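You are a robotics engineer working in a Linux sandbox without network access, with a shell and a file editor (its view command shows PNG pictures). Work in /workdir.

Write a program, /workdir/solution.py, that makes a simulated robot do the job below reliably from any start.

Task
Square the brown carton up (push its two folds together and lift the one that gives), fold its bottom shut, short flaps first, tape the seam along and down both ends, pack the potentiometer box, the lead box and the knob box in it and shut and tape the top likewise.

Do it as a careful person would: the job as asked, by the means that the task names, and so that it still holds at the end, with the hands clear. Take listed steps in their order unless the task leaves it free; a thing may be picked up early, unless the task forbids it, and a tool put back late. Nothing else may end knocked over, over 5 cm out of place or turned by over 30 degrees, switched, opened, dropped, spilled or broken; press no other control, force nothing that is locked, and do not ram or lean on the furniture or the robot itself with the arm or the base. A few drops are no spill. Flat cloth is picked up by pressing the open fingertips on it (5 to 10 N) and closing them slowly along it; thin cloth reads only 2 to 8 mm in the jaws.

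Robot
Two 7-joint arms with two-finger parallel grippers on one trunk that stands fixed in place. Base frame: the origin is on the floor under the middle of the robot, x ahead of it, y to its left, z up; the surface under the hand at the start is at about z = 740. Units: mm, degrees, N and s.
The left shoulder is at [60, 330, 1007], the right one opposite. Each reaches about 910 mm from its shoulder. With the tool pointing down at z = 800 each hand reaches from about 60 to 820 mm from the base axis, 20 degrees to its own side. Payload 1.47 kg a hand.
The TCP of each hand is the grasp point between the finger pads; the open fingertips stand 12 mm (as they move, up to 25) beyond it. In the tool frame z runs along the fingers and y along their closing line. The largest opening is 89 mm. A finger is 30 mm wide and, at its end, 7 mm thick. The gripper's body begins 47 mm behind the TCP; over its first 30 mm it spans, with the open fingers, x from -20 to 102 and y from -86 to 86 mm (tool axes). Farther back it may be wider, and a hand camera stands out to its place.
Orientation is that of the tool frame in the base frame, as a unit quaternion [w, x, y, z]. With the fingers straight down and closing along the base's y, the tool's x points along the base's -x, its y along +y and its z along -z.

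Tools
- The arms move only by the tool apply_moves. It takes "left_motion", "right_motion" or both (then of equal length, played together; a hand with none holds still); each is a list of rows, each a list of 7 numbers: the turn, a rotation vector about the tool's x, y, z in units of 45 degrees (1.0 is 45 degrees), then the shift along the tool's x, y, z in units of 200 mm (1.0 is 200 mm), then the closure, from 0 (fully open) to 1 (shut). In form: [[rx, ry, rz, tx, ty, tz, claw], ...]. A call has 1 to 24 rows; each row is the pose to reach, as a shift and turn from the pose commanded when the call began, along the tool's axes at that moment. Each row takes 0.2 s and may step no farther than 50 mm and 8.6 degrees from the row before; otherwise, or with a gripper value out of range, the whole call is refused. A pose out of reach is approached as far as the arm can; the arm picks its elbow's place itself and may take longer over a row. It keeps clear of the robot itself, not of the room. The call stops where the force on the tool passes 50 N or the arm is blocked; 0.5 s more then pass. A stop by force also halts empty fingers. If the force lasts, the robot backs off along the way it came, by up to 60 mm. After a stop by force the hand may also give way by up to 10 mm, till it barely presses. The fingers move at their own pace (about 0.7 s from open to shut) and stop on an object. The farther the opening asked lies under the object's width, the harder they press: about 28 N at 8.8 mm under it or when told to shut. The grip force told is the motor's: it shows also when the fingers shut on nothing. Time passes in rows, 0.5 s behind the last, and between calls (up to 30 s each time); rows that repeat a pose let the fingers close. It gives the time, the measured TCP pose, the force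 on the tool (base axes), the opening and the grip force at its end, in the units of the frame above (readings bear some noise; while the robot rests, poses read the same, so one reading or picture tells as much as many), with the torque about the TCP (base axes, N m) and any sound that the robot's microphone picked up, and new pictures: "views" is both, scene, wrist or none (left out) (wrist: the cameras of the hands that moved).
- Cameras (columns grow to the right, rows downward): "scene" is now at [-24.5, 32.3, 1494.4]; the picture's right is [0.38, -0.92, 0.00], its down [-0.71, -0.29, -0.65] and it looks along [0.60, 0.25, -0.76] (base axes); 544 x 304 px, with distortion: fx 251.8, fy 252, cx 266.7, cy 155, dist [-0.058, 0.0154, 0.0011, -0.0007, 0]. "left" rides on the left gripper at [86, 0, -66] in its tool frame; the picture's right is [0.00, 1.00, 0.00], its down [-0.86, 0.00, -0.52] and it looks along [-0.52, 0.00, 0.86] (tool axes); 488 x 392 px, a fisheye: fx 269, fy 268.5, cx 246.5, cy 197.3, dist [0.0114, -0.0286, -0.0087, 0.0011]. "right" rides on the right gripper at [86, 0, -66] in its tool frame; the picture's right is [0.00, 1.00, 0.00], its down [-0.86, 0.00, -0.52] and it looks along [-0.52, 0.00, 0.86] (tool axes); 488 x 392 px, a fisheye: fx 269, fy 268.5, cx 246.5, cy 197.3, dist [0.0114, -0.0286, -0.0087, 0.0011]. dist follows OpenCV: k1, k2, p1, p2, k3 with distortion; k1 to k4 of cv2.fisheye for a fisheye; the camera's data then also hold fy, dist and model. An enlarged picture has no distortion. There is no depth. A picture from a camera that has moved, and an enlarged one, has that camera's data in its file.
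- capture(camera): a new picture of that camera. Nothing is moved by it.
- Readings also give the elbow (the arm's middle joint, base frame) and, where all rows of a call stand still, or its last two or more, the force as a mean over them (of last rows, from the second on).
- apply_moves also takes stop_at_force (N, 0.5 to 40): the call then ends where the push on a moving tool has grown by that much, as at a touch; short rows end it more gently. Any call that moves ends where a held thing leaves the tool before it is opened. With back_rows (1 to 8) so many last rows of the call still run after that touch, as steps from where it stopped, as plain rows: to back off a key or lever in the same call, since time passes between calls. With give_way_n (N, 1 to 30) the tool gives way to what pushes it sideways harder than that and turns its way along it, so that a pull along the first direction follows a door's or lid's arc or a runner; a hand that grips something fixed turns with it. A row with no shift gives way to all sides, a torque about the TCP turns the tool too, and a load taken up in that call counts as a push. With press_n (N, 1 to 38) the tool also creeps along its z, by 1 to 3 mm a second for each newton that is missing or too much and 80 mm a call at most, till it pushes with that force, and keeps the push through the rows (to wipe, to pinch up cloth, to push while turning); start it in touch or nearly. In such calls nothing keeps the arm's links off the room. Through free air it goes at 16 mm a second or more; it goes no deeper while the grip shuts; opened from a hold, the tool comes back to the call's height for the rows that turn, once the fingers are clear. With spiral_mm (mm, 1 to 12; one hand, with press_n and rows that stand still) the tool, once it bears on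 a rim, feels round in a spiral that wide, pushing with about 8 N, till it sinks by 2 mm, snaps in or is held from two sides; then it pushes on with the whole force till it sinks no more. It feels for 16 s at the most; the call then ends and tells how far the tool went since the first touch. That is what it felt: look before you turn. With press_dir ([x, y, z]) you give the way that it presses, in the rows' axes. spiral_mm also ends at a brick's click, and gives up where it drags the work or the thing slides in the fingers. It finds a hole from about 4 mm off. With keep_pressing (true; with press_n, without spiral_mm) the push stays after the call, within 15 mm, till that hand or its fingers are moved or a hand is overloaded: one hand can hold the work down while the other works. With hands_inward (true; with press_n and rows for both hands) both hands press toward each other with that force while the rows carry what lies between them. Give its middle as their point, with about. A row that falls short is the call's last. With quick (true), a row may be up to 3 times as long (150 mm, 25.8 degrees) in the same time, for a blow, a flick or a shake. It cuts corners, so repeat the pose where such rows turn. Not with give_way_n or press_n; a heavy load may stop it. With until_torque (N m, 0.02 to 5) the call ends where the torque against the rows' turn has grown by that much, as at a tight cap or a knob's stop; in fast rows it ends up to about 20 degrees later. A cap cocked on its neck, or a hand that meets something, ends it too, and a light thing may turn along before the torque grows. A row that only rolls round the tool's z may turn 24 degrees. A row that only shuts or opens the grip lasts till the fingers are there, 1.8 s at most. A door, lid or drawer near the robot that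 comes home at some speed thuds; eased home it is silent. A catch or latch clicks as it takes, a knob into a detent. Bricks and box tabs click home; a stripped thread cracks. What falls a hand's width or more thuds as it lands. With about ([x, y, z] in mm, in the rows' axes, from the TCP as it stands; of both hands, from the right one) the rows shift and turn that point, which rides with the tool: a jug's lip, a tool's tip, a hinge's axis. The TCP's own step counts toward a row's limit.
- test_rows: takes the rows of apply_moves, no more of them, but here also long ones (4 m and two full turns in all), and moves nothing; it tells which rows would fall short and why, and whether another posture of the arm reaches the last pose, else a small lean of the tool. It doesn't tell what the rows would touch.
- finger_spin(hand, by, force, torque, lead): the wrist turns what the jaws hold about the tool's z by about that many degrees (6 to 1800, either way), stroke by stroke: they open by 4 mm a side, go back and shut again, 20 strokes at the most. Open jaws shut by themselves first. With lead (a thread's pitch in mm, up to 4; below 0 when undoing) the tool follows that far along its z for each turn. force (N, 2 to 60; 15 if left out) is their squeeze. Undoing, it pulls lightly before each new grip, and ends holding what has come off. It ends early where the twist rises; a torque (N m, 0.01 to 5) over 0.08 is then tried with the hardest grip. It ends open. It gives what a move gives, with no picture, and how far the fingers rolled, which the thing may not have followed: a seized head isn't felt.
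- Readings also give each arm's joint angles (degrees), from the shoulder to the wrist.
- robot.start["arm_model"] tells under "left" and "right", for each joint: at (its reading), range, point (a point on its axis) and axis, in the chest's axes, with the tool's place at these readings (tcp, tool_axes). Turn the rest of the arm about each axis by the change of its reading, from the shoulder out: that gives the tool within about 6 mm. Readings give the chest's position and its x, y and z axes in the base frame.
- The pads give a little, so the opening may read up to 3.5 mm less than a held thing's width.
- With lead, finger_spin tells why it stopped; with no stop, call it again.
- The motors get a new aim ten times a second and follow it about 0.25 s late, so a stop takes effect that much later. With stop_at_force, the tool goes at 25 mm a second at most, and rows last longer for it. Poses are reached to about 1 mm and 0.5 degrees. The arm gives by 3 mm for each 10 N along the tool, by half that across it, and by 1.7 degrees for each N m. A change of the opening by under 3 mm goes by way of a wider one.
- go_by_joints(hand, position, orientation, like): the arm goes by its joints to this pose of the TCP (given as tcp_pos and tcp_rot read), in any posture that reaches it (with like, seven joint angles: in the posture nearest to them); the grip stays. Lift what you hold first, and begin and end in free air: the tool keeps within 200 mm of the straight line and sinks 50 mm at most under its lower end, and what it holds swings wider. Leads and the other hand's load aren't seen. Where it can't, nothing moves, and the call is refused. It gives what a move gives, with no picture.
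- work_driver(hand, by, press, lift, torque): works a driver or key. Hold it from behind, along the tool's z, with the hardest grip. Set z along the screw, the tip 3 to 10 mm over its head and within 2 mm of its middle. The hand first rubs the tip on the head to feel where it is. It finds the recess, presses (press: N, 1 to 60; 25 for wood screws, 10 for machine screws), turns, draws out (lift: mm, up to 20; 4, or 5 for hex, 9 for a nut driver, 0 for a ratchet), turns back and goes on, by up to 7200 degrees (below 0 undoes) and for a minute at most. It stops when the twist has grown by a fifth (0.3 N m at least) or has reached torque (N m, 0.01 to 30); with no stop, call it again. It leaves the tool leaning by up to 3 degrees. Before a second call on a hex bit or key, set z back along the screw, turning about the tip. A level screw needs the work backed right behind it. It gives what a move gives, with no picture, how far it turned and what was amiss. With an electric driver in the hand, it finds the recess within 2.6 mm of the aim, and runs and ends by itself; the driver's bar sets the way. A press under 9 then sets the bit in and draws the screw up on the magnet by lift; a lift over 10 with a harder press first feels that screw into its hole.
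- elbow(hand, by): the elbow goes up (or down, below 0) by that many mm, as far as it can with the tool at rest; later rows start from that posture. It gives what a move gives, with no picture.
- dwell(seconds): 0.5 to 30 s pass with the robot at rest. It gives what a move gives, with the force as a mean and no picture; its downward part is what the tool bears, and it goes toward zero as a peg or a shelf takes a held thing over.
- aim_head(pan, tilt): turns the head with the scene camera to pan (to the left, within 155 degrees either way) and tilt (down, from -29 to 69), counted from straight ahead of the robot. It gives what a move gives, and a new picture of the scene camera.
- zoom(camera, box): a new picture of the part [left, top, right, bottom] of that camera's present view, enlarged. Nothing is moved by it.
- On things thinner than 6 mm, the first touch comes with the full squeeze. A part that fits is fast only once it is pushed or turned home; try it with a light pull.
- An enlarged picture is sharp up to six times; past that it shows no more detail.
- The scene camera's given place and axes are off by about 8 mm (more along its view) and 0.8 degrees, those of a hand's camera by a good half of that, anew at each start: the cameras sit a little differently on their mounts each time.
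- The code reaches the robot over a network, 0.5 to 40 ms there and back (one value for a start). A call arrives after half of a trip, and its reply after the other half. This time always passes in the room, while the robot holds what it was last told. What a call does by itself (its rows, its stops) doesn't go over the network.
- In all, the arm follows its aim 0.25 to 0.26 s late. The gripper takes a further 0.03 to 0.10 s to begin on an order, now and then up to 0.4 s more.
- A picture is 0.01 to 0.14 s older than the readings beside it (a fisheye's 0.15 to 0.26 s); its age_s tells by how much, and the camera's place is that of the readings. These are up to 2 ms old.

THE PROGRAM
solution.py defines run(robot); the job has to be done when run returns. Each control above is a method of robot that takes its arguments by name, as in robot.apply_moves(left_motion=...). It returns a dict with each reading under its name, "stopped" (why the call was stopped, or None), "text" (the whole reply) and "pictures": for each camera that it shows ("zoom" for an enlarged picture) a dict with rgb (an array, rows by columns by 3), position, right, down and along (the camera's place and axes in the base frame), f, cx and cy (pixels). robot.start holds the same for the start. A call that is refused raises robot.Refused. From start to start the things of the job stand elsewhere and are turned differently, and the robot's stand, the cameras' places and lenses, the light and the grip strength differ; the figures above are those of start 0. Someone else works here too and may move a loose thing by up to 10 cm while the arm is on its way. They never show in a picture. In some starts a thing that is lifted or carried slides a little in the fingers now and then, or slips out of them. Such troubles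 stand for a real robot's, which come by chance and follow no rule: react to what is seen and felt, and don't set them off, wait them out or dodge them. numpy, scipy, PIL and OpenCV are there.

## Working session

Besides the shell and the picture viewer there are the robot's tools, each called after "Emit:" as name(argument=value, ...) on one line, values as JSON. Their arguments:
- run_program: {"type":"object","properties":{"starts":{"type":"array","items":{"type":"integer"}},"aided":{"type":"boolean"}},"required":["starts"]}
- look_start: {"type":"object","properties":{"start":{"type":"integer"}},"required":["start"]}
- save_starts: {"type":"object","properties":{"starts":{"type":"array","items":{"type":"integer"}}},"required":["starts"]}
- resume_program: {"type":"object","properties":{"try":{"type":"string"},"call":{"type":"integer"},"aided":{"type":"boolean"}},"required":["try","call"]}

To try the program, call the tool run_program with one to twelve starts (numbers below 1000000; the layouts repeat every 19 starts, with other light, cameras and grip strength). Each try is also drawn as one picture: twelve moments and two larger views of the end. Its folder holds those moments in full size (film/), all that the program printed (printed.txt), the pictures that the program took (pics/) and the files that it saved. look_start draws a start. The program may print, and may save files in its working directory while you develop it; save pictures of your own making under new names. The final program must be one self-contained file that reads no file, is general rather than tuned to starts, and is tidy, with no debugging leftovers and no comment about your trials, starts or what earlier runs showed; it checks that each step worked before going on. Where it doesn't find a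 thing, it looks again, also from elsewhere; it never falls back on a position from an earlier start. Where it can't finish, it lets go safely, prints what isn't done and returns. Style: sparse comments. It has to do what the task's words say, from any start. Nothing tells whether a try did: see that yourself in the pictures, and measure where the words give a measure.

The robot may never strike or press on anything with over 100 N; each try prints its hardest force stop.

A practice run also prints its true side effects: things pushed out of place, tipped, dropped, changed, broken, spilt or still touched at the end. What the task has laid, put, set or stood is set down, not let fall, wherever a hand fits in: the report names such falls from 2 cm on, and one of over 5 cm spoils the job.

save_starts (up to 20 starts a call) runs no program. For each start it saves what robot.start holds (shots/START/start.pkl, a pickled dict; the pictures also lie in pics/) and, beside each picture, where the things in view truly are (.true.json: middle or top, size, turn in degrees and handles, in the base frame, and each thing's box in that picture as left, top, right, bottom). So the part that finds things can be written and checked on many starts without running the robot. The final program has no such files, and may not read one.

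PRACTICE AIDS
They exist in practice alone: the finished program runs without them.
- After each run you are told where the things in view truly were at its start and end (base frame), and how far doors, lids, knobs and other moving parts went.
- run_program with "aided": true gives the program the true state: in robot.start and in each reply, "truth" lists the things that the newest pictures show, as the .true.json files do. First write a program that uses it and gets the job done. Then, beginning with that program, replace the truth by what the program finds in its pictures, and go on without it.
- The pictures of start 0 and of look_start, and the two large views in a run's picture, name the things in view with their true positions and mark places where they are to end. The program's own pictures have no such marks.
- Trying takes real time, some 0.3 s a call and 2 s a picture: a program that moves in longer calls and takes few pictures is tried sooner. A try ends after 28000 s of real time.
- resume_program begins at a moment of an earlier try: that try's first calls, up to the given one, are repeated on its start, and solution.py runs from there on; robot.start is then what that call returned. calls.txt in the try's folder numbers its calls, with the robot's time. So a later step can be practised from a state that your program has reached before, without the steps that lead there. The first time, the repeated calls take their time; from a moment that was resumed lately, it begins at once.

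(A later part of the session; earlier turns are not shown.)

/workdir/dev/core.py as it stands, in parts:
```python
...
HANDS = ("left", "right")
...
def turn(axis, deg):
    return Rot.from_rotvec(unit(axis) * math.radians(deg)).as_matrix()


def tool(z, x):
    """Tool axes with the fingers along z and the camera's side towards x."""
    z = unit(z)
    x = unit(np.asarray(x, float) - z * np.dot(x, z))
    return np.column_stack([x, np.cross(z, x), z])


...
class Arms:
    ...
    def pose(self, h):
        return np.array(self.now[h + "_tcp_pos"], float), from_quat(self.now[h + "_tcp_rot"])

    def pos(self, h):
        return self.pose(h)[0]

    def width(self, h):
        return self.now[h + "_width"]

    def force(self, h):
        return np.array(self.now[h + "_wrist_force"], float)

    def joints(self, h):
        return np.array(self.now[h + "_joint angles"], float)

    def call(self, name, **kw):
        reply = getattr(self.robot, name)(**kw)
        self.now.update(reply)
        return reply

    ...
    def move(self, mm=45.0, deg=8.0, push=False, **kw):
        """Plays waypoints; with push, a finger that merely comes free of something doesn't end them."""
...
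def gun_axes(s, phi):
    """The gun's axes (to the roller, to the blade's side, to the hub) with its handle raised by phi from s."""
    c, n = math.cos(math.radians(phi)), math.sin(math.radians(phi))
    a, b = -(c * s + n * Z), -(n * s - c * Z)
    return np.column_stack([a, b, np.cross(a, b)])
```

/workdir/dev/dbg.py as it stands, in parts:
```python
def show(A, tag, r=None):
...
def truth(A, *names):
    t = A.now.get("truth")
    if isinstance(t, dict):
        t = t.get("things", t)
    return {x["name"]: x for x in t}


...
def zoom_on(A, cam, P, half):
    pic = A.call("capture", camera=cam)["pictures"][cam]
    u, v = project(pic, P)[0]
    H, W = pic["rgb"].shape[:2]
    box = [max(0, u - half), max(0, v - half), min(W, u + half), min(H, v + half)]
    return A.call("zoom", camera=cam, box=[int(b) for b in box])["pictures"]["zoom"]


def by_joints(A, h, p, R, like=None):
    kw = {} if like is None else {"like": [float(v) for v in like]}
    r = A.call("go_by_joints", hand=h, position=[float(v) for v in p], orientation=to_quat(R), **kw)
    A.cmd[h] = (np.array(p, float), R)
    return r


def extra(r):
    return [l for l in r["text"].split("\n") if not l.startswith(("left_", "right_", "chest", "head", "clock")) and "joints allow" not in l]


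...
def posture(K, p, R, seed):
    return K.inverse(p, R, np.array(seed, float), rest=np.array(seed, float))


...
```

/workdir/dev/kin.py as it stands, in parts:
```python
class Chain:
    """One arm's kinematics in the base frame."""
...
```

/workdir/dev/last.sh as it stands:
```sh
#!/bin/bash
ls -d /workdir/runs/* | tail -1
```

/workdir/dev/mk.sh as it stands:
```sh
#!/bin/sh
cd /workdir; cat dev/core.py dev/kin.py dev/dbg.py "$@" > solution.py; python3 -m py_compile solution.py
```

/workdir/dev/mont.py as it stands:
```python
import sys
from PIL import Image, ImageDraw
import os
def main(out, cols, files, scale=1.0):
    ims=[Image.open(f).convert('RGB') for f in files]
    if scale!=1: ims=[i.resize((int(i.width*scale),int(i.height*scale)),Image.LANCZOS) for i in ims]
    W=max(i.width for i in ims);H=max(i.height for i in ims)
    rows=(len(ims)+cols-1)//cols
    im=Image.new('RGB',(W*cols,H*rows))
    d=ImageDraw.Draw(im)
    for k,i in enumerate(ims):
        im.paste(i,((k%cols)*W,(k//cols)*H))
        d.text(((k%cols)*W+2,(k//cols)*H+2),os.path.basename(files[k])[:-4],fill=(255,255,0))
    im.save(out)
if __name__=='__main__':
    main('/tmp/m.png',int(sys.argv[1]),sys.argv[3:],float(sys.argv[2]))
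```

Emit:
run_program(starts=[17,36], aided=true)

```text
start 17: the program ran to its end; ended at 30 s after 15 calls; force stops 0; side effects: tape gun is still touched; picture: runs/017_start17/film.png
truly, at the start (base frame, mm): brown carton middle [468.0, 87.0, 742.0], turned -90.0 degrees; potentiometer box middle [353.0, 400.0, 760.0], turned 176.0 degrees; brown carton inside top [423.0, 87.0, 818.0], turned -90.0 degrees; lead box middle [492.0, 354.0, 760.0], turned 102.0 degrees; knob box middle [649.0, 271.0, 760.0], turned 50.0 degrees; brown carton back wall middle [468.0, -62.0, 751.0], turned to 178.0 degrees (shut 90.0, open 0.0); brown carton back bottom flap middle [379.0, -62.0, 751.0], turned to 0.0 degrees (shut 90.0, open 0.0); brown carton back top flap middle [557.0, -62.0, 751.0], turned to 0.0 degrees (shut 90.0, open 0.0); brown carton left wall middle [468.0, 123.0, 748.0], turned to 2.0 degrees (shut 90.0, open 0.0); brown carton front bottom flap middle [379.0, 87.0, 742.0], turned to 0.0 degrees (shut 90.0, open 0.0); brown carton front top flap middle [557.0, 87.0, 742.0], turned to 0.0 degrees (shut 90.0, open 0.0); brown carton left bottom flap middle [383.0, 123.0, 748.0], turned to 0.0 degrees (shut 90.0, open 0.0); brown carton left top flap middle [553.0, 123.0, 748.0], turned to 0.0 degrees (shut 90.0, open 0.0); red tape gun middle [497.0, -324.0, 769.0], turned 10.0 degrees; carton leaflet middle [847.0, 13.0, 873.0], turned -90.0 degrees
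truly, at the end (base frame, mm): brown carton middle [468.0, 87.0, 742.0], turned -90.0 degrees; potentiometer box middle [353.0, 400.0, 760.0], turned 176.0 degrees; brown carton inside top [423.0, 87.0, 818.0], turned -90.0 degrees; lead box middle [492.0, 354.0, 760.0], turned 102.0 degrees; knob box middle [649.0, 271.0, 760.0], turned 50.0 degrees; red tape gun middle [498.0, -325.0, 925.0], turned 10.0 degrees; brown carton right wall middle [468.0, -98.0, 744.0], turned to 2.0 degrees (shut 90.0, open 0.0); brown carton right bottom flap middle [383.0, -98.0, 744.0], turned to -0.0 degrees (shut 90.0, open 0.0); brown carton back wall middle [468.0, -62.0, 751.0], turned to 178.0 degrees (shut 90.0, open 0.0); brown carton back bottom flap middle [379.0, -62.0, 751.0], turned to 0.0 degrees (shut 90.0, open 0.0); red plug middle [553.0, -633.0, 746.0], turned -90.0 degrees; brown carton back top flap middle [557.0, -62.0, 751.0], turned to 0.0 degrees (shut 90.0, open 0.0); red test lead middle [421.0, -665.0, 743.0]; red plug middle [553.0, -697.0, 746.0], turned -90.0 degrees
truly, parts that move: brown carton back wall turns from 90 (shut) to 0 (open) degrees: 178 at the start, 178 to 178 on the way, 178 at the end; brown carton back bottom flap turns from 90 (shut) to 0 (open) degrees: 0 at the start, 0 to 0 on the way, 0 at the end; brown carton back top flap turns from 90 (shut) to 0 (open) degrees: 0 at the start, 0 to 0 on the way, 0 at the end; brown carton left wall turns from 90 (shut) to 0 (open) degrees: 2 at the start, 2 to 2 on the way, 2 at the end; brown carton front bottom flap turns from 90 (shut) to 0 (open) degrees: 0 at the start, 0 to 0 on the way, 0 at the end; brown carton front top flap turns from 90 (shut) to 0 (open) degrees: 0 at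 the start, 0 to 0 on the way, 0 at the end; brown carton left bottom flap turns from 90 (shut) to 0 (open) degrees: 0 at the start, 0 to 0 on the way, 0 at the end; brown carton left top flap turns from 90 (shut) to 0 (open) degrees: 0 at the start, 0 to 0 on the way, 0 at the end
[-17. -13. -12. 169. -61. -28.  27.] 0.3656544608147094
[-15.9 -13.1 -13.1 169.6 -61.5 -27.4  26.9]
down t=7.5 | l p=[391.5, 456.5, 1081.8] e=[0.0, 0.1, 0.0]/0.0 F=[0.6, 0.3, -0.3] w=88.9 | r p=[441.3, -349.7, 773.7] e=[-0.3, 1.3, 0.5]/0.1 F=[0.5, 0.1, -0.2] w=60.0
[]
grip t=8.8 | l p=[391.6, 456.4, 1081.8] e=[0.1, 0.0, 0.0]/0.0 F=[-0.3, 0.1, 0.3] w=88.9 | r p=[441.2, -350.8, 773.8] e=[-0.4, 0.2, 0.6]/0.2 F=[-1.2, -1.6, 4.9] w=22.1
27.7 []
gun in tool: centre [ 38.9 -16.7  45.4] handle [-27.2  -0.7 -20.3] angle 45.2 tilt 0
5 22.1 28.1 [ 0.7  0.1 -4.3] [-0.13, 0.31, 0.0] []
gun in tool: centre [ 38.8 -17.6  45.3] handle [-27.4  -0.7 -20.6] angle 45.2 tilt 1
15 22.1 28.4 [ 0.1  0.8 -4.1] [-0.13, 0.32, 0.02] []
gun in tool: centre [ 38.8 -17.1  45. ] handle [-27.4  -0.2 -20.9] angle 45.1 tilt 0
30 22.1 27.5 [ 0.2 -0.1 -4.1] [-0.13, 0.34, -0.02] []
gun in tool: centre [ 38.7 -16.6  45.2] handle [-27.5  -0.6 -20.4] angle 45.3 tilt 0
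50 22.1 27.7 [-0.1  0.  -3.8] [-0.15, 0.34, -0.02] []
gun in tool: centre [ 38.4 -17.3  45.6] handle [-27.3  -0.3 -20.8] angle 44.7 tilt 0
70 22.1 27.4 [ 0.4 -0.5 -3.6] [-0.13, 0.35, 0.0] []
gun in tool: centre [ 38.8 -17.6  45.2] handle [-27.4  -0.6 -20.6] angle 45.2 tilt 0
90 22.1 28.4 [-0.3 -0.2 -4.4] [-0.16, 0.36, 0.0] []
gun in tool: centre [ 38.2 -17.7  45.7] handle [-27.3  -0.8 -20.9] angle 44.5 tilt 0
110 22.1 28.2 [ 0.1  0.3 -3.2] [-0.13, 0.31, -0.02] []
gun in tool: centre [ 38.4 -17.2  45.5] handle [-27.1  -0.2 -21.1] angle 44.6 tilt 0
130 22.1 27.8 [-0.9  0.3 -4.5] [-0.14, 0.35, 0.0] []
gun in tool: centre [ 39.  -16.8  45. ] handle [-27.2   0.1 -20.9] angle 45.1 tilt 0
160 22.1 28.0 [ 0.5  0.4 -4.2] [-0.13, 0.33, 0.01] []
gun in tool: centre [ 38.5 -17.   46. ] handle [-27.5   0.1 -20. ] angle 45.0 tilt 0
gun in tool: centre [ 38.5 -16.9  46. ] handle [-27.4   0.1 -20.1] angle 45.0 tilt 0

start 36: the program ran to its end; ended at 28 s after 15 calls; force stops 0; side effects: tape gun is still touched; picture: runs/017_start36/film.png
truly, at the start (base frame, mm): brown carton middle [468.0, 87.0, 742.0], turned -90.0 degrees; potentiometer box middle [353.0, 400.0, 760.0], turned 176.0 degrees; brown carton inside top [423.0, 87.0, 818.0], turned -90.0 degrees; lead box middle [492.0, 354.0, 760.0], turned 102.0 degrees; knob box middle [649.0, 271.0, 760.0], turned 50.0 degrees; brown carton back wall middle [468.0, -62.0, 751.0], turned to 178.0 degrees (shut 90.0, open 0.0); brown carton back bottom flap middle [379.0, -62.0, 751.0], turned to 0.0 degrees (shut 90.0, open 0.0); brown carton back top flap middle [557.0, -62.0, 751.0], turned to 0.0 degrees (shut 90.0, open 0.0); brown carton left wall middle [468.0, 123.0, 748.0], turned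 to 2.0 degrees (shut 90.0, open 0.0); brown carton front bottom flap middle [379.0, 87.0, 742.0], turned to 0.0 degrees (shut 90.0, open 0.0); brown carton front top flap middle [557.0, 87.0, 742.0], turned to 0.0 degrees (shut 90.0, open 0.0); brown carton left bottom flap middle [383.0, 123.0, 748.0], turned to 0.0 degrees (shut 90.0, open 0.0); brown carton left top flap middle [553.0, 123.0, 748.0], turned to 0.0 degrees (shut 90.0, open 0.0); red tape gun middle [497.0, -324.0, 769.0], turned 10.0 degrees; carton leaflet middle [847.0, 13.0, 873.0], turned -90.0 degrees
truly, at the end (base frame, mm): brown carton middle [468.0, 87.0, 742.0], turned -90.0 degrees; potentiometer box middle [353.0, 400.0, 760.0], turned 176.0 degrees; brown carton inside top [423.0, 87.0, 818.0], turned -90.0 degrees; lead box middle [492.0, 354.0, 760.0], turned 102.0 degrees; knob box middle [649.0, 271.0, 760.0], turned 50.0 degrees; red tape gun middle [496.0, -324.0, 925.0], turned 10.0 degrees; brown carton right wall middle [468.0, -98.0, 744.0], turned to 2.0 degrees (shut 90.0, open 0.0); brown carton right bottom flap middle [383.0, -98.0, 744.0], turned to -0.0 degrees (shut 90.0, open 0.0); brown carton back wall middle [468.0, -62.0, 751.0], turned to 178.0 degrees (shut 90.0, open 0.0); brown carton back bottom flap middle [379.0, -62.0, 751.0], turned to 0.0 degrees (shut 90.0, open 0.0); red plug middle [553.0, -633.0, 746.0], turned -90.0 degrees; brown carton back top flap middle [557.0, -62.0, 751.0], turned to 0.0 degrees (shut 90.0, open 0.0); red test lead middle [421.0, -665.0, 743.0]; red plug middle [553.0, -697.0, 746.0], turned -90.0 degrees; brown carton left bottom flap middle [383.0, 123.0, 748.0], turned to 0.0 degrees (shut 90.0, open 0.0); brown carton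 left wall middle [468.0, 123.0, 748.0], turned to 2.0 degrees (shut 90.0, open 0.0)
truly, parts that move: brown carton back wall turns from 90 (shut) to 0 (open) degrees: 178 at the start, 178 to 178 on the way, 178 at the end; brown carton back bottom flap turns from 90 (shut) to 0 (open) degrees: 0 at the start, 0 to 0 on the way, 0 at the end; brown carton back top flap turns from 90 (shut) to 0 (open) degrees: 0 at the start, 0 to 0 on the way, 0 at the end; brown carton left wall turns from 90 (shut) to 0 (open) degrees: 2 at the start, 2 to 2 on the way, 2 at the end; brown carton front bottom flap turns from 90 (shut) to 0 (open) degrees: 0 at the start, 0 to 0 on the way, 0 at the end; brown carton front top flap turns from 90 (shut) to 0 (open) degrees: 0 at the start, 0 to 0 on the way, 0 at the end; brown carton left bottom flap turns from 90 (shut) to 0 (open) degrees: 0 at the start, 0 to 0 on the way, 0 at the end; brown carton left top flap turns from 90 (shut) to 0 (open) degrees: 0 at the start, 0 to 0 on the way, 0 at the end
[-17. -13. -12. 170. -61. -28.  27.] 0.36339804106439183
[-16.3 -13.1 -13.  169.6 -61.8 -27.7  27.1]
down t=7.6 | l p=[369.3, 419.5, 1053.7] e=[-0.1, 0.0, 0.0]/0.0 F=[0.4, 0.3, 1.0] w=88.8 | r p=[442.0, -349.9, 772.3] e=[0.4, 1.1, -0.9]/0.1 F=[0.0, -0.7, 0.0] w=59.9
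[]
grip t=8.9 | l p=[369.4, 419.5, 1053.7] e=[0.0, 0.0, 0.0]/0.0 F=[-0.6, -0.2, 0.5] w=88.8 | r p=[441.9, -350.0, 772.3] e=[0.3, 1.0, -0.9]/0.1 F=[0.4, -1.4, 1.5] w=21.7
19.7 []
gun in tool: centre [ 39.2 -17.   44.1] handle [-26.6   0.  -22.1] angle 44.9 tilt 0
5 21.7 19.7 [ 0.6 -0.1 -3.4] [-0.14, 0.31, -0.01] []
gun in tool: centre [ 38.5 -17.2  44.7] handle [-26.8  -0.1 -22.1] angle 44.3 tilt 1
15 21.7 20.2 [-0.1 -0.2 -3.8] [-0.18, 0.28, -0.02] []
gun in tool: centre [ 37.8 -16.8  46.5] handle [-23.9   0.2 -23.9] angle 41.2 tilt 4
30 21.7 19.8 [-0.1  0.  -3.7] [-0.13, 0.3, -0.01] []
gun in tool: centre [ 37.4 -16.7  47.5] handle [-22.1  -0.7 -24.9] angle 39.4 tilt 6
50 21.7 19.8 [-0.2  0.3 -4.3] [-0.12, 0.32, -0.01] []
gun in tool: centre [ 37.6 -16.7  47.6] handle [-22.1  -0.7 -24.5] angle 39.6 tilt 6
70 21.7 20.0 [-0.3  0.3 -3.6] [-0.13, 0.3, -0.01] []
gun in tool: centre [ 36.6 -16.8  48.1] handle [-22.9  -0.7 -24.2] angle 39.5 tilt 5
90 21.7 19.8 [ 0.6  0.3 -3.8] [-0.14, 0.35, -0.04] []
gun in tool: centre [ 36.7 -16.9  47.4] handle [-22.8  -0.7 -24.9] angle 39.5 tilt 5
110 21.7 19.2 [-0.7  0.9 -3.8] [-0.12, 0.33, -0.01] []
gun in tool: centre [ 37.  -17.6  47.5] handle [-22.6  -0.5 -24.9] angle 39.5 tilt 5
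130 21.7 19.4 [-0.3 -0.8 -3.4] [-0.11, 0.37, 0.03] []
gun in tool: centre [ 37.2 -17.6  47.2] handle [-22.5  -0.6 -25.2] angle 39.5 tilt 5
160 21.7 19.9 [ 0.   0.8 -5.1] [-0.16, 0.3, 0.01] []
gun in tool: centre [ 37.4 -17.3  47.6] handle [-22.2  -0.3 -24.8] angle 39.5 tilt 6
gun in tool: centre [ 37.2 -17.4  47.5] handle [-22.5  -0.3 -24.9] angle 39.5 tilt 5
```

```bash
cd /workdir; cat runs/017*/printed.txt runs/018*/printed.txt | cut -c1-330
```

```text
[-17. -13. -12. 169. -61. -28.  27.] 0.3656544608147094
[-15.9 -13.1 -13.1 169.6 -61.5 -27.4  26.9]
down t=7.5 | l p=[391.5, 456.5, 1081.8] e=[0.0, 0.1, 0.0]/0.0 F=[0.6, 0.3, -0.3] w=88.9 | r p=[441.3, -349.7, 773.7] e=[-0.3, 1.3, 0.5]/0.1 F=[0.5, 0.1, -0.2] w=60.0
[]
grip t=8.8 | l p=[391.6, 456.4, 1081.8] e=[0.1, 0.0, 0.0]/0.0 F=[-0.3, 0.1, 0.3] w=88.9 | r p=[441.2, -350.8, 773.8] e=[-0.4, 0.2, 0.6]/0.2 F=[-1.2, -1.6, 4.9] w=22.1
27.7 []
gun in tool: centre [ 38.9 -16.7  45.4] handle [-27.2  -0.7 -20.3] angle 45.2 tilt 0
5 22.1 28.1 [ 0.7  0.1 -4.3] [-0.13, 0.31, 0.0] []
gun in tool: centre [ 38.8 -17.6  45.3] handle [-27.4  -0.7 -20.6] angle 45.2 tilt 1
15 22.1 28.4 [ 0.1  0.8 -4.1] [-0.13, 0.32, 0.02] []
gun in tool: centre [ 38.8 -17.1  45. ] handle [-27.4  -0.2 -20.9] angle 45.1 tilt 0
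30 22.1 27.5 [ 0.2 -0.1 -4.1] [-0.13, 0.34, -0.02] []
gun in tool: centre [ 38.7 -16.6  45.2] handle [-27.5  -0.6 -20.4] angle 45.3 tilt 0
50 22.1 27.7 [-0.1  0.  -3.8] [-0.15, 0.34, -0.02] []
gun in tool: centre [ 38.4 -17.3  45.6] handle [-27.3  -0.3 -20.8] angle 44.7 tilt 0
70 22.1 27.4 [ 0.4 -0.5 -3.6] [-0.13, 0.35, 0.0] []
gun in tool: centre [ 38.8 -17.6  45.2] handle [-27.4  -0.6 -20.6] angle 45.2 tilt 0
90 22.1 28.4 [-0.3 -0.2 -4.4] [-0.16, 0.36, 0.0] []
gun in tool: centre [ 38.2 -17.7  45.7] handle [-27.3  -0.8 -20.9] angle 44.5 tilt 0
110 22.1 28.2 [ 0.1  0.3 -3.2] [-0.13, 0.31, -0.02] []
gun in tool: centre [ 38.4 -17.2  45.5] handle [-27.1  -0.2 -21.1] angle 44.6 tilt 0
130 22.1 27.8 [-0.9  0.3 -4.5] [-0.14, 0.35, 0.0] []
gun in tool: centre [ 39.  -16.8  45. ] handle [-27.2   0.1 -20.9] angle 45.1 tilt 0
160 22.1 28.0 [ 0.5  0.4 -4.2] [-0.13, 0.33, 0.01] []
gun in tool: centre [ 38.5 -17.   46. ] handle [-27.5   0.1 -20. ] angle 45.0 tilt 0
gun in tool: centre [ 38.5 -16.9  46. ] handle [-27.4   0.1 -20.1] angle 45.0 tilt 0
[-17. -13. -12. 170. -61. -28.  27.] 0.36339804106439183
[-16.3 -13.1 -13.  169.6 -61.8 -27.7  27.1]
down t=7.6 | l p=[369.3, 419.5, 1053.7] e=[-0.1, 0.0, 0.0]/0.0 F=[0.4, 0.3, 1.0] w=88.8 | r p=[442.0, -349.9, 772.3] e=[0.4, 1.1, -0.9]/0.1 F=[0.0, -0.7, 0.0] w=59.9
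[]
grip t=8.9 | l p=[369.4, 419.5, 1053.7] e=[0.0, 0.0, 0.0]/0.0 F=[-0.6, -0.2, 0.5] w=88.8 | r p=[441.9, -350.0, 772.3] e=[0.3, 1.0, -0.9]/0.1 F=[0.4, -1.4, 1.5] w=21.7
19.7 []
gun in tool: centre [ 39.2 -17.   44.1] handle [-26.6   0.  -22.1] angle 44.9 tilt 0
5 21.7 19.7 [ 0.6 -0.1 -3.4] [-0.14, 0.31, -0.01] []
gun in tool: centre [ 38.5 -17.2  44.7] handle [-26.8  -0.1 -22.1] angle 44.3 tilt 1
15 21.7 20.2 [-0.1 -0.2 -3.8] [-0.18, 0.28, -0.02] []
gun in tool: centre [ 37.8 -16.8  46.5] handle [-23.9   0.2 -23.9] angle 41.2 tilt 4
30 21.7 19.8 [-0.1  0.  -3.7] [-0.13, 0.3, -0.01] []
gun in tool: centre [ 37.4 -16.7  47.5] handle [-22.1  -0.7 -24.9] angle 39.4 tilt 6
50 21.7 19.8 [-0.2  0.3 -4.3] [-0.12, 0.32, -0.01] []
gun in tool: centre [ 37.6 -16.7  47.6] handle [-22.1  -0.7 -24.5] angle 39.6 tilt 6
70 21.7 20.0 [-0.3  0.3 -3.6] [-0.13, 0.3, -0.01] []
gun in tool: centre [ 36.6 -16.8  48.1] handle [-22.9  -0.7 -24.2] angle 39.5 tilt 5
90 21.7 19.8 [ 0.6  0.3 -3.8] [-0.14, 0.35, -0.04] []
gun in tool: centre [ 36.7 -16.9  47.4] handle [-22.8  -0.7 -24.9] angle 39.5 tilt 5
110 21.7 19.2 [-0.7  0.9 -3.8] [-0.12, 0.33, -0.01] []
gun in tool: centre [ 37.  -17.6  47.5] handle [-22.6  -0.5 -24.9] angle 39.5 tilt 5
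130 21.7 19.4 [-0.3 -0.8 -3.4] [-0.11, 0.37, 0.03] []
gun in tool: centre [ 37.2 -17.6  47.2] handle [-22.5  -0.6 -25.2] angle 39.5 tilt 5
160 21.7 19.9 [ 0.   0.8 -5.1] [-0.16, 0.3, 0.01] []
gun in tool: centre [ 37.4 -17.3  47.6] handle [-22.2  -0.3 -24.8] angle 39.5 tilt 6
gun in tool: centre [ 37.2 -17.4  47.5] handle [-22.5  -0.3 -24.9] angle 39.5 tilt 5cat: 'runs/018*/printed.txt': No such file or directory
```

```bash
cd /workdir
cat > dev/e1.py <<'E'


def gun_in_hand(A, h="right"):
    g = truth(A).get("red tape gun")
    if not g:
        return print("gun unseen")
    p, R = A.pose(h)
    c, k = R.T @ (np.array(g["centre"]) - p), R.T @ (np.array(g["handles"][0]) - p)
    print("gun in tool: centre", c.round(1), "handle", k.round(1), "angle %.1f" % math.degrees(math.atan2((c - k)[0], (c - k)[2])), "tilt", g["tilt"])


def run(robot):
    A = Arms(robot)
    K = {h: Chain(robot.start, h) for h in HANDS}
    tR = tool(X - Z, X)
    tp = np.array([-55 - 141.8, 34.5, 0]) - 6 * tR[:, 2]
    def hand(p, R):
        return p + R @ tp, R @ tR
    s = Y
    P = np.array([468., -150, 752.7 + 12])
    r = A.move(right=[hand(P + 150 * Z, gun_axes(s, 90))]); print(A.joints("right")); show(A, "there", r); print(A.now["right_wrist_torque"], extra(r))
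    RL = turn(X, -15) @ tool(-Z, Y)
    pl = np.array([468., 175, 775])
    q, e = posture(K["left"], pl + 120 * Z, RL, [0, 10, 0, 110, 0, 60, 90])
    by_joints(A, "left", pl + 120 * Z, RL, q)
    A.move(left=[(pl,)]); r = A.move(left=[(pl - 25 * Z,)], stop_at_force=15); show(A, "left", r)
    A.move(left=[(A.cmd["left"][0] - 6 * Z,)], mm=2)
    r = A.move(right=[hand(P + 10 * Z, gun_axes(s, 90))], views="both"); gun_in_hand(A); zoom_on(A, "scene", P, 40)
    A.call("dwell", seconds=1)
    F0, T0 = A.force("right"), np.array(A.now["right_wrist_torque"])
    def go(d, z, phi, mm=4, pic=False):
        w = hand(P + d * s + z * Z, gun_axes(s, phi))
        r = A.move(right=[w, w, w, w], mm=mm, deg=3)
        F = A.force("right") - F0
        print("d %d z %d phi %d: Fs %.1f Fz %.1f T %.2f w %.1f" % (d, z, phi, F @ s, F[2], (np.array(A.now["right_wrist_torque"]) - T0) @ gun_axes(s, phi)[:, 2], A.width("right")), np.round(A.pos("right") - w[0], 1), extra(r))
        if pic:
            zoom_on(A, "scene", P + d * s + z * Z - 15 * s, 40); gun_in_hand(A)
            print([(t["name"], t.get("centre"), t.get("size")) for t in A.now["truth"] if "tape" in t["name"]])
    for z in (2, 0, -2, -4):
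        go(0, z, 90)
    for d in (10, 20, 40, 70, 100):
        go(d, -4, 90, pic=d in (40, 100))
    go(100, 20, 90, pic=True)
    go(120, 20, 90, pic=True)
    go(120, 20, 120, pic=True)
    go(120, 10, 135, pic=True)
    go(120, 10, 145, pic=True)
    go(130, 15, 150, pic=True)
    go(150, 60, 150, pic=True)
    go(150, 60, 70, pic=True)
E
dev/mk.sh dev/e1.py
```

```text
(no output)
```

Emit:
resume_program(try="017_start17", call=13, aided=true)

```text
start 17: the program ran to its end; ended at 91 s after 50 calls; force stops 0; side effects: carton left is still touched; carton left bottom is still touched; carton left top is still touched; tape gun is still touched; picture: runs/018_start17/film.png
truly, at the start (base frame, mm): brown carton middle [468.0, 87.0, 742.0], turned -90.0 degrees; potentiometer box middle [353.0, 400.0, 760.0], turned 176.0 degrees; brown carton inside top [423.0, 87.0, 818.0], turned -90.0 degrees; lead box middle [492.0, 354.0, 760.0], turned 102.0 degrees; knob box middle [649.0, 271.0, 760.0], turned 50.0 degrees; brown carton back wall middle [468.0, -62.0, 751.0], turned to 178.0 degrees (shut 90.0, open 0.0); brown carton back bottom flap middle [379.0, -62.0, 751.0], turned to 0.0 degrees (shut 90.0, open 0.0); brown carton back top flap middle [557.0, -62.0, 751.0], turned to 0.0 degrees (shut 90.0, open 0.0); brown carton left wall middle [468.0, 123.0, 748.0], turned to 2.0 degrees (shut 90.0, open 0.0); brown carton front bottom flap middle [379.0, 87.0, 742.0], turned to 0.0 degrees (shut 90.0, open 0.0); brown carton front top flap middle [557.0, 87.0, 742.0], turned to 0.0 degrees (shut 90.0, open 0.0); brown carton left bottom flap middle [383.0, 123.0, 748.0], turned to 0.0 degrees (shut 90.0, open 0.0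); brown carton left top flap middle [553.0, 123.0, 748.0], turned to 0.0 degrees (shut 90.0, open 0.0); red tape gun middle [497.0, -324.0, 769.0], turned 10.0 degrees; carton leaflet middle [847.0, 13.0, 873.0], turned -90.0 degrees
truly, at the end (base frame, mm): brown carton middle [469.0, 87.0, 742.0], turned -90.0 degrees; potentiometer box middle [353.0, 400.0, 760.0], turned 176.0 degrees; brown carton inside top [425.0, 88.0, 818.0], turned -90.0 degrees; lead box middle [492.0, 354.0, 760.0], turned 102.0 degrees; knob box middle [649.0, 271.0, 760.0], turned 50.0 degrees; brown carton left wall middle [470.0, 123.0, 748.0], turned to 2.0 degrees (shut 90.0, open 0.0); red tape gun middle [467.0, 2.0, 979.0], turned -97.0 degrees; brown carton left top flap middle [555.0, 122.0, 748.0], turned to 0.1 degrees (shut 90.0, open 0.0); brown carton left bottom flap middle [385.0, 123.0, 748.0], turned to 0.0 degrees (shut 90.0, open 0.0); brown carton front top flap middle [558.0, 87.0, 742.0], turned to 0.1 degrees (shut 90.0, open 0.0); brown carton front bottom flap middle [381.0, 88.0, 742.0], turned to 0.1 degrees (shut 90.0, open 0.0); brown carton back wall middle [469.0, -63.0, 751.0], turned to 178.0 degrees (shut 90.0, open 0.0); brown carton back top flap middle [558.0, -63.0, 751.0], turned to 0.0 degrees (shut 90.0, open 0.0); brown carton back bottom flap middle [380.0, -62.0, 751.0], turned to 0.0 degrees (shut 90.0, open 0.0); carton leaflet middle [847.0, 13.0, 873.0], turned -90.0 degrees
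truly, parts that move: brown carton back wall turns from 90 (shut) to 0 (open) degrees: 178 at the start, 178 to 178 on the way, 178 at the end; brown carton back bottom flap turns from 90 (shut) to 0 (open) degrees: 0 at the start, 0 to 0 on the way, 0 at the end; brown carton back top flap turns from 90 (shut) to 0 (open) degrees: 0 at the start, 0 to 0 on the way, 0 at the end; brown carton left wall turns from 90 (shut) to 0 (open) degrees: 2 at the start, 2 to 2 on the way, 2 at the end; brown carton front bottom flap turns from 90 (shut) to 0 (open) degrees: 0 at the start, 0 to 0.1 on the way, 0.1 at the end; brown carton front top flap turns from 90 (shut) to 0 (open) degrees: 0 at the start, 0 to 0.1 on the way, 0.1 at the end; brown carton left bottom flap turns from 90 (shut) to 0 (open) degrees: 0 at the start, 0 to 0 on the way, 0 at the end; brown carton left top flap turns from 90 (shut) to 0 (open) degrees: 0 at the start, 0 to 0.1 on the way, 0.1 at the end
Fz 0.1 T -0.02 w 22.2 [0.9 1.7 3.5] []
d 0 z -4 phi 90: Fs 0.0 Fz 2.1 T -0.08 w 22.2 [-0.2  1.8  3.7] []
d 10 z -4 phi 90: Fs 0.7 Fz -0.2 T -0.04 w 22.2 [1.  1.8 4. ] []
d 20 z -4 phi 90: Fs -1.2 Fz 4.3 T -0.12 w 22.2 [-0.4  1.2  3.8] []
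d 40 z -4 phi 90: Fs -0.7 Fz 7.7 T -0.13 w 22.2 [-0.2  0.9  3.5] []
gun in tool: centre [ 38.7 -17.8  44.8] handle [-27.1  -0.2 -20.7] angle 45.1 tilt 90
[('red tape gun', [468.0, -161.0, 906.0], [307.0, 125.0, 58.0])]
d 70 z -4 phi 90: Fs -1.8 Fz 7.4 T -0.20 w 22.2 [-0.5  2.6  3.6] []
d 100 z -4 phi 90: Fs -1.1 Fz 8.2 T -0.14 w 22.2 [-0.3  0.5  3.6] []
gun in tool: centre [ 38.7 -17.2  45.1] handle [-27.    0.1 -20.6] angle 45.0 tilt 90
[('red tape gun', [468.0, -101.0, 906.0], [307.0, 125.0, 58.0])]
d 100 z 20 phi 90: Fs 0.1 Fz 1.3 T -0.02 w 22.2 [-0.8  1.6  1.2] []
gun in tool: centre [ 38.8 -17.2  45.8] handle [-27.   -0.  -21.3] angle 44.4 tilt 90
[('red tape gun', [468.0, -100.0, 927.0], [307.0, 125.0, 58.0])]
d 120 z 20 phi 90: Fs 0.6 Fz -0.3 T -0.03 w 22.2 [-0.9  1.1  3.1] []
gun in tool: centre [ 38.7 -16.7  45.8] handle [-27.8  -0.5 -20.6] angle 45.0 tilt 90
[('red tape gun', [468.0, -80.0, 929.0], [307.0, 125.0, 58.0])]
d 120 z 20 phi 120: Fs -0.3 Fz 0.8 T 0.17 w 22.2 [0.6 1.3 2.1] []
gun in tool: centre [ 38.7 -16.9  45.1] handle [-27.5  -0.8 -21. ] angle 45.0 tilt 90
[('red tape gun', [469.0, -144.0, 884.0], [307.0, 125.0, 58.0])]
d 120 z 10 phi 135: Fs 0.5 Fz 1.1 T 0.25 w 22.2 [-1.1  1.1  1.9] []
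gun in tool: centre [ 38.6 -17.1  46.2] handle [-27.8  -0.5 -20.3] angle 44.9 tilt 90
[('red tape gun', [468.0, -165.0, 840.0], [307.0, 125.0, 58.0])]
d 120 z 10 phi 145: Fs -11.2 Fz 35.4 T -0.61 w 22.2 [ 1.8 -4.4 16. ] []
gun in tool: centre [ 39.7 -17.4  43.9] handle [-29.6   0.  -19.5] angle 47.5 tilt 90
[('red tape gun', [470.0, -179.0, 831.0], [307.0, 125.0, 58.0])]
d 130 z 15 phi 150: Fs -7.3 Fz 35.9 T -1.32 w 23.6 [-2.7  1.9 16.1] []
gun in tool: centre [ 39.2 -14.8  43.4] handle [-30.2  -1.8 -20. ] angle 47.5 tilt 90
[('red tape gun', [465.0, -164.0, 827.0], [307.0, 125.0, 58.0])]
d 150 z 60 phi 150: Fs -0.1 Fz 0.5 T 0.30 w 22.0 [-0.4  1.6  1.7] []
gun in tool: centre [ 38.8 -17.3  43.5] handle [-29.9  -0.8 -20.3] angle 47.1 tilt 89
[('red tape gun', [467.0, -148.0, 853.0], [307.0, 125.0, 58.0])]
d 150 z 60 phi 70: Fs 0.1 Fz 1.0 T -0.10 w 22.0 [-0.3  1.5  2.5] []
gun in tool: centre [ 38.6 -17.1  43.6] handle [-29.3  -0.7 -20.1] angle 46.9 tilt 88
[('red tape gun', [467.0, 2.0, 979.0], [307.0, 125.0, 58.0])]
```

```bash
cd /workdir; head -12 runs/018_start17/printed.txt | cut -c1-300; python3 dev/mont.py 3 0.9 runs/018_start17/pics/*_zoom.png
```

```text
[ -46.4  -32.4   49.6  111.6 -154.5  -45.7   -1.8]
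there t=24.9 | l p=[391.6, 456.4, 1081.8] e=[0.0, 0.1, 0.0]/0.0 F=[0.8, -0.3, 0.4] w=88.9 | r p=[463.7, -183.0, 1119.0] e=[-0.1, 1.5, 3.3]/0.0 F=[0.0, -0.3, -4.5] w=22.2
[0.08, 0.04, 0.0] []
left t=29.5 | l p=[469.7, 175.5, 763.3] e=[0.0, 0.0, 0.0]/0.0 F=[-0.3, 0.8, 2.8] w=88.9 | r p=[463.6, -183.4, 1118.2] e=[-0.2, 1.1, 2.5]/0.0 F=[-0.3, -1.3, -4.1] w=22.2 STOP stopped in row 1 (left hand): the force on the tool changed by as much as was asked; the commanded pose now lies on the row's 
gun in tool: centre [ 38.6 -17.1  45.2] handle [-27.2  -0.1 -20.6] angle 45.0 tilt 90
d 0 z 2 phi 90: Fs -0.2 Fz 0.8 T -0.03 w 22.2 [0.5 1.6 4.2] []
d 0 z 0 phi 90: Fs 0.4 Fz 0.6 T 0.02 w 22.2 [0.7 1.7 3.1] []
d 0 z -2 phi 90: Fs -0.5 Fz 0.1 T -0.02 w 22.2 [0.9 1.7 3.5] []
d 0 z -4 phi 90: Fs 0.0 Fz 2.1 T -0.08 w 22.2 [-0.2  1.8  3.7] []
d 10 z -4 phi 90: Fs 0.7 Fz -0.2 T -0.04 w 22.2 [1.  1.8 4. ] []
d 20 z -4 phi 90: Fs -1.2 Fz 4.3 T -0.12 w 22.2 [-0.4  1.2  3.8] []
d 40 z -4 phi 90: Fs -0.7 Fz 7.7 T -0.13 w 22.2 [-0.2  0.9  3.5] []
```

View /tmp/m.png

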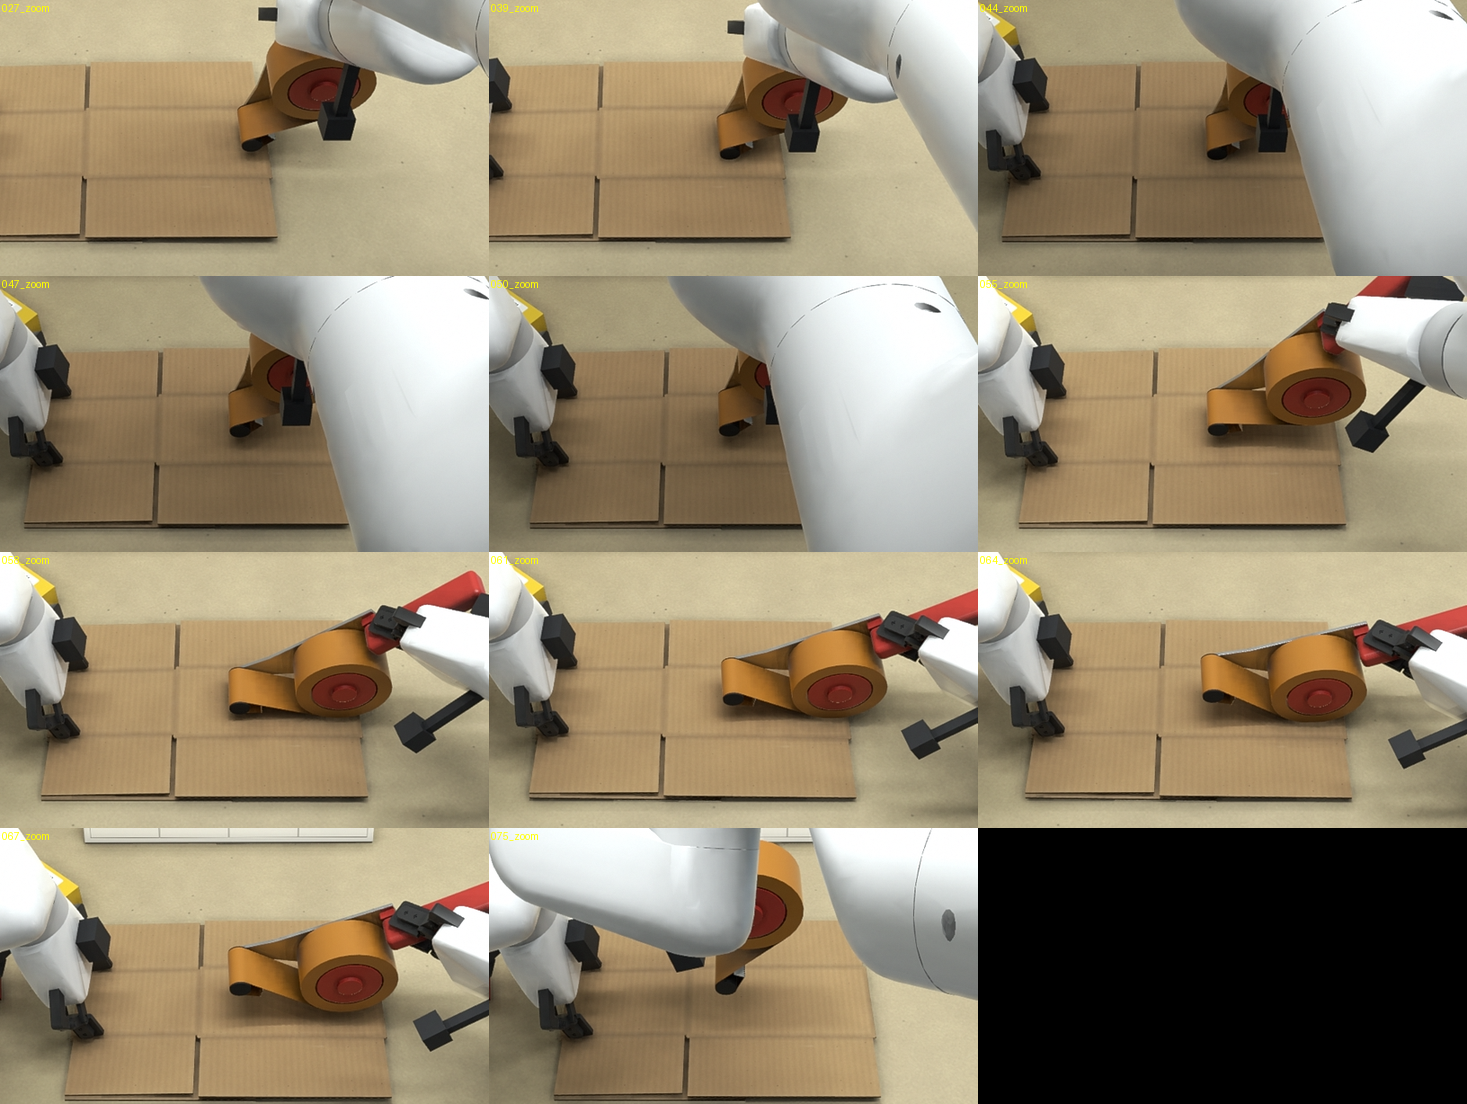

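```bash
cd /workdir
python3 - <<'E'
s=open('dev/e1.py').read()
i=s.index('    s = Y\n')
s=s[:i]+'''    s = -X
    P = np.array([590., 120, 750.5 + 12])
    w = hand(P + 100 * Z, gun_axes(s, 80))
    q, e = posture(K["right"], *w, [30, 10, 0, 110, 0, 60, 0]); print(q.round(), e)
    r = by_joints(A, "right", *w, q); print(A.joints("right")); show(A, "there", r); print(A.now["right_wrist_torque"], extra(r))
    r = A.move(right=[hand(P + 10 * Z, gun_axes(s, 80))], views="both"); gun_in_hand(A)
    A.call("dwell", seconds=1)
    F0, T0 = A.force("right"), np.array(A.now["right_wrist_torque"])
    def go(d, z, phi, mm=4, pic=False):
        w = hand(P + d * s + z * Z, gun_axes(s, phi))
        r = A.move(right=[w, w, w, w], mm=mm, deg=3)
        F = A.force("right") - F0
        print("d %d z %d phi %d: Fs %.1f Fz %.1f T %.2f w %.1f" % (d, z, phi, F @ s, F[2], (np.array(A.now["right_wrist_torque"]) - T0) @ gun_axes(s, phi)[:, 2], A.width("right")), np.round(A.pos("right") - w[0], 1), extra(r))
        if pic:
            zoom_on(A, "scene", P + d * s + z * Z - 15 * s, 40); gun_in_hand(A)
    for z in (0, -3, -6, -9, -12):
        go(0, z, 80)
    for d in (10, 40, 70, 100):
        go(d, -12, 80, pic=d in (100,))
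    go(100, -10, 110, pic=True)
    go(120, -10, 110)
    go(120, -8, 45, pic=True)
    go(160, -8, 45)
    go(160, -8, 25)
    go(200, -8, 25, pic=True)
    go(200, 60, 60, pic=True)
'''
open('dev/e2.py','w').write(s)
E
dev/mk.sh dev/e2.py
```

```text
(no output)
```

Emit:
resume_program(try="017_start17", call=13, aided=true)

```text
start 17: the program crashed; ended at 19 s after 1 calls; force stops 0; side effects: tape gun is still touched; picture: runs/019_start17/film.png
truly, at the start (base frame, mm): brown carton middle [468.0, 87.0, 742.0], turned -90.0 degrees; potentiometer box middle [353.0, 400.0, 760.0], turned 176.0 degrees; brown carton inside top [423.0, 87.0, 818.0], turned -90.0 degrees; lead box middle [492.0, 354.0, 760.0], turned 102.0 degrees; knob box middle [649.0, 271.0, 760.0], turned 50.0 degrees; brown carton back wall middle [468.0, -62.0, 751.0], turned to 178.0 degrees (shut 90.0, open 0.0); brown carton back bottom flap middle [379.0, -62.0, 751.0], turned to 0.0 degrees (shut 90.0, open 0.0); brown carton back top flap middle [557.0, -62.0, 751.0], turned to 0.0 degrees (shut 90.0, open 0.0); brown carton left wall middle [468.0, 123.0, 748.0], turned to 2.0 degrees (shut 90.0, open 0.0); brown carton front bottom flap middle [379.0, 87.0, 742.0], turned to 0.0 degrees (shut 90.0, open 0.0); brown carton front top flap middle [557.0, 87.0, 742.0], turned to 0.0 degrees (shut 90.0, open 0.0); brown carton left bottom flap middle [383.0, 123.0, 748.0], turned to 0.0 degrees (shut 90.0, open 0.0); brown carton left top flap middle [553.0, 123.0, 748.0], turned to 0.0 degrees (shut 90.0, open 0.0); red tape gun middle [497.0, -324.0, 769.0], turned 10.0 degrees; carton leaflet middle [847.0, 13.0, 873.0], turned -90.0 degrees
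truly, at the end (base frame, mm): brown carton middle [468.0, 87.0, 742.0], turned -90.0 degrees; potentiometer box middle [353.0, 400.0, 760.0], turned 176.0 degrees; brown carton inside top [423.0, 87.0, 818.0], turned -90.0 degrees; lead box middle [492.0, 354.0, 760.0], turned 102.0 degrees; knob box middle [649.0, 271.0, 760.0], turned 50.0 degrees; red tape gun middle [498.0, -325.0, 925.0], turned 10.0 degrees; brown carton right wall middle [468.0, -98.0, 744.0], turned to 2.0 degrees (shut 90.0, open 0.0); brown carton right bottom flap middle [383.0, -98.0, 744.0], turned to -0.0 degrees (shut 90.0, open 0.0); brown carton back wall middle [468.0, -62.0, 751.0], turned to 178.0 degrees (shut 90.0, open 0.0); brown carton back bottom flap middle [379.0, -62.0, 751.0], turned to 0.0 degrees (shut 90.0, open 0.0); red plug middle [553.0, -633.0, 746.0], turned -90.0 degrees; brown carton back top flap middle [557.0, -62.0, 751.0], turned to 0.0 degrees (shut 90.0, open 0.0); red test lead middle [421.0, -665.0, 743.0]; red plug middle [553.0, -697.0, 746.0], turned -90.0 degrees
truly, parts that move: brown carton back wall turns from 90 (shut) to 0 (open) degrees: 178 at the start, 178 to 178 on the way, 178 at the end; brown carton back bottom flap turns from 90 (shut) to 0 (open) degrees: 0 at the start, 0 to 0 on the way, 0 at the end; brown carton back top flap turns from 90 (shut) to 0 (open) degrees: 0 at the start, 0 to 0 on the way, 0 at the end; brown carton left wall turns from 90 (shut) to 0 (open) degrees: 2 at the start, 2 to 2 on the way, 2 at the end; brown carton front bottom flap turns from 90 (shut) to 0 (open) degrees: 0 at the start, 0 to 0 on the way, 0 at the end; brown carton front top flap turns from 90 (shut) to 0 (open) degrees: 0 at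 the start, 0 to 0 on the way, 0 at the end; brown carton left bottom flap turns from 90 (shut) to 0 (open) degrees: 0 at the start, 0 to 0 on the way, 0 at the end; brown carton left top flap turns from 90 (shut) to 0 (open) degrees: 0 at the start, 0 to 0 on the way, 0 at the end
[31. 21.  1. 88. 46. 47. 93.] 0.10099361065917704
Traceback (most recent call last):
  File "solution.py", line 301, in run
    r = by_joints(A, "right", *w, q); print(A.joints("right")); show(A, "there", r); print(A.now["right_wrist_torque"], extra(r))
  File "solution.py", line 237, in by_joints
    r = A.call("go_by_joints", hand=h, position=[float(v) for v in p], orientation=to_quat(R), **kw)
  File "solution.py", line 68, in call
    reply = getattr(self.robot, name)(**kw)
Refused: it found no way there; nothing moved
```

```bash
cd /workdir; d=$(dev/last.sh); echo $d; head -12 $d/printed.txt | cut -c1-300; python3 dev/mont.py 3 0.9 $d/pics/*_zoom.png
```

```text
/workdir/runs/019_start17
[31. 21.  1. 88. 46. 47. 93.] 0.10099361065917704
Traceback (most recent call last):
  File "solution.py", line 301, in run
    r = by_joints(A, "right", *w, q); print(A.joints("right")); show(A, "there", r); print(A.now["right_wrist_torque"], extra(r))
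  File "solution.py", line 237, in by_joints
    r = A.call("go_by_joints", hand=h, position=[float(v) for v in p], orientation=to_quat(R), **kw)
  File "solution.py", line 68, in call
    reply = getattr(self.robot, name)(**kw)Traceback (most recent call last):
  File "/workdir/dev/mont.py", line 16, in <module>
    main('/tmp/m.png',int(sys.argv[1]),sys.argv[3:],float(sys.argv[2]))
    ~~~~^^^^^^^^^^^^^^^^^^^^^^^^^^^^^^^^^^^^^^^^^^^^^^^^^^^^^^^^^^^^^^^
  File "/workdir/dev/mont.py", line 5, in main
    ims=[Image.open(f).convert('RGB') for f in files]
         ~~~~~~~~~~^^^
FileNotFoundError: [Errno 2] No such file or directory: '/workdir/runs/019_start17/pics/*_zoom.png'
```

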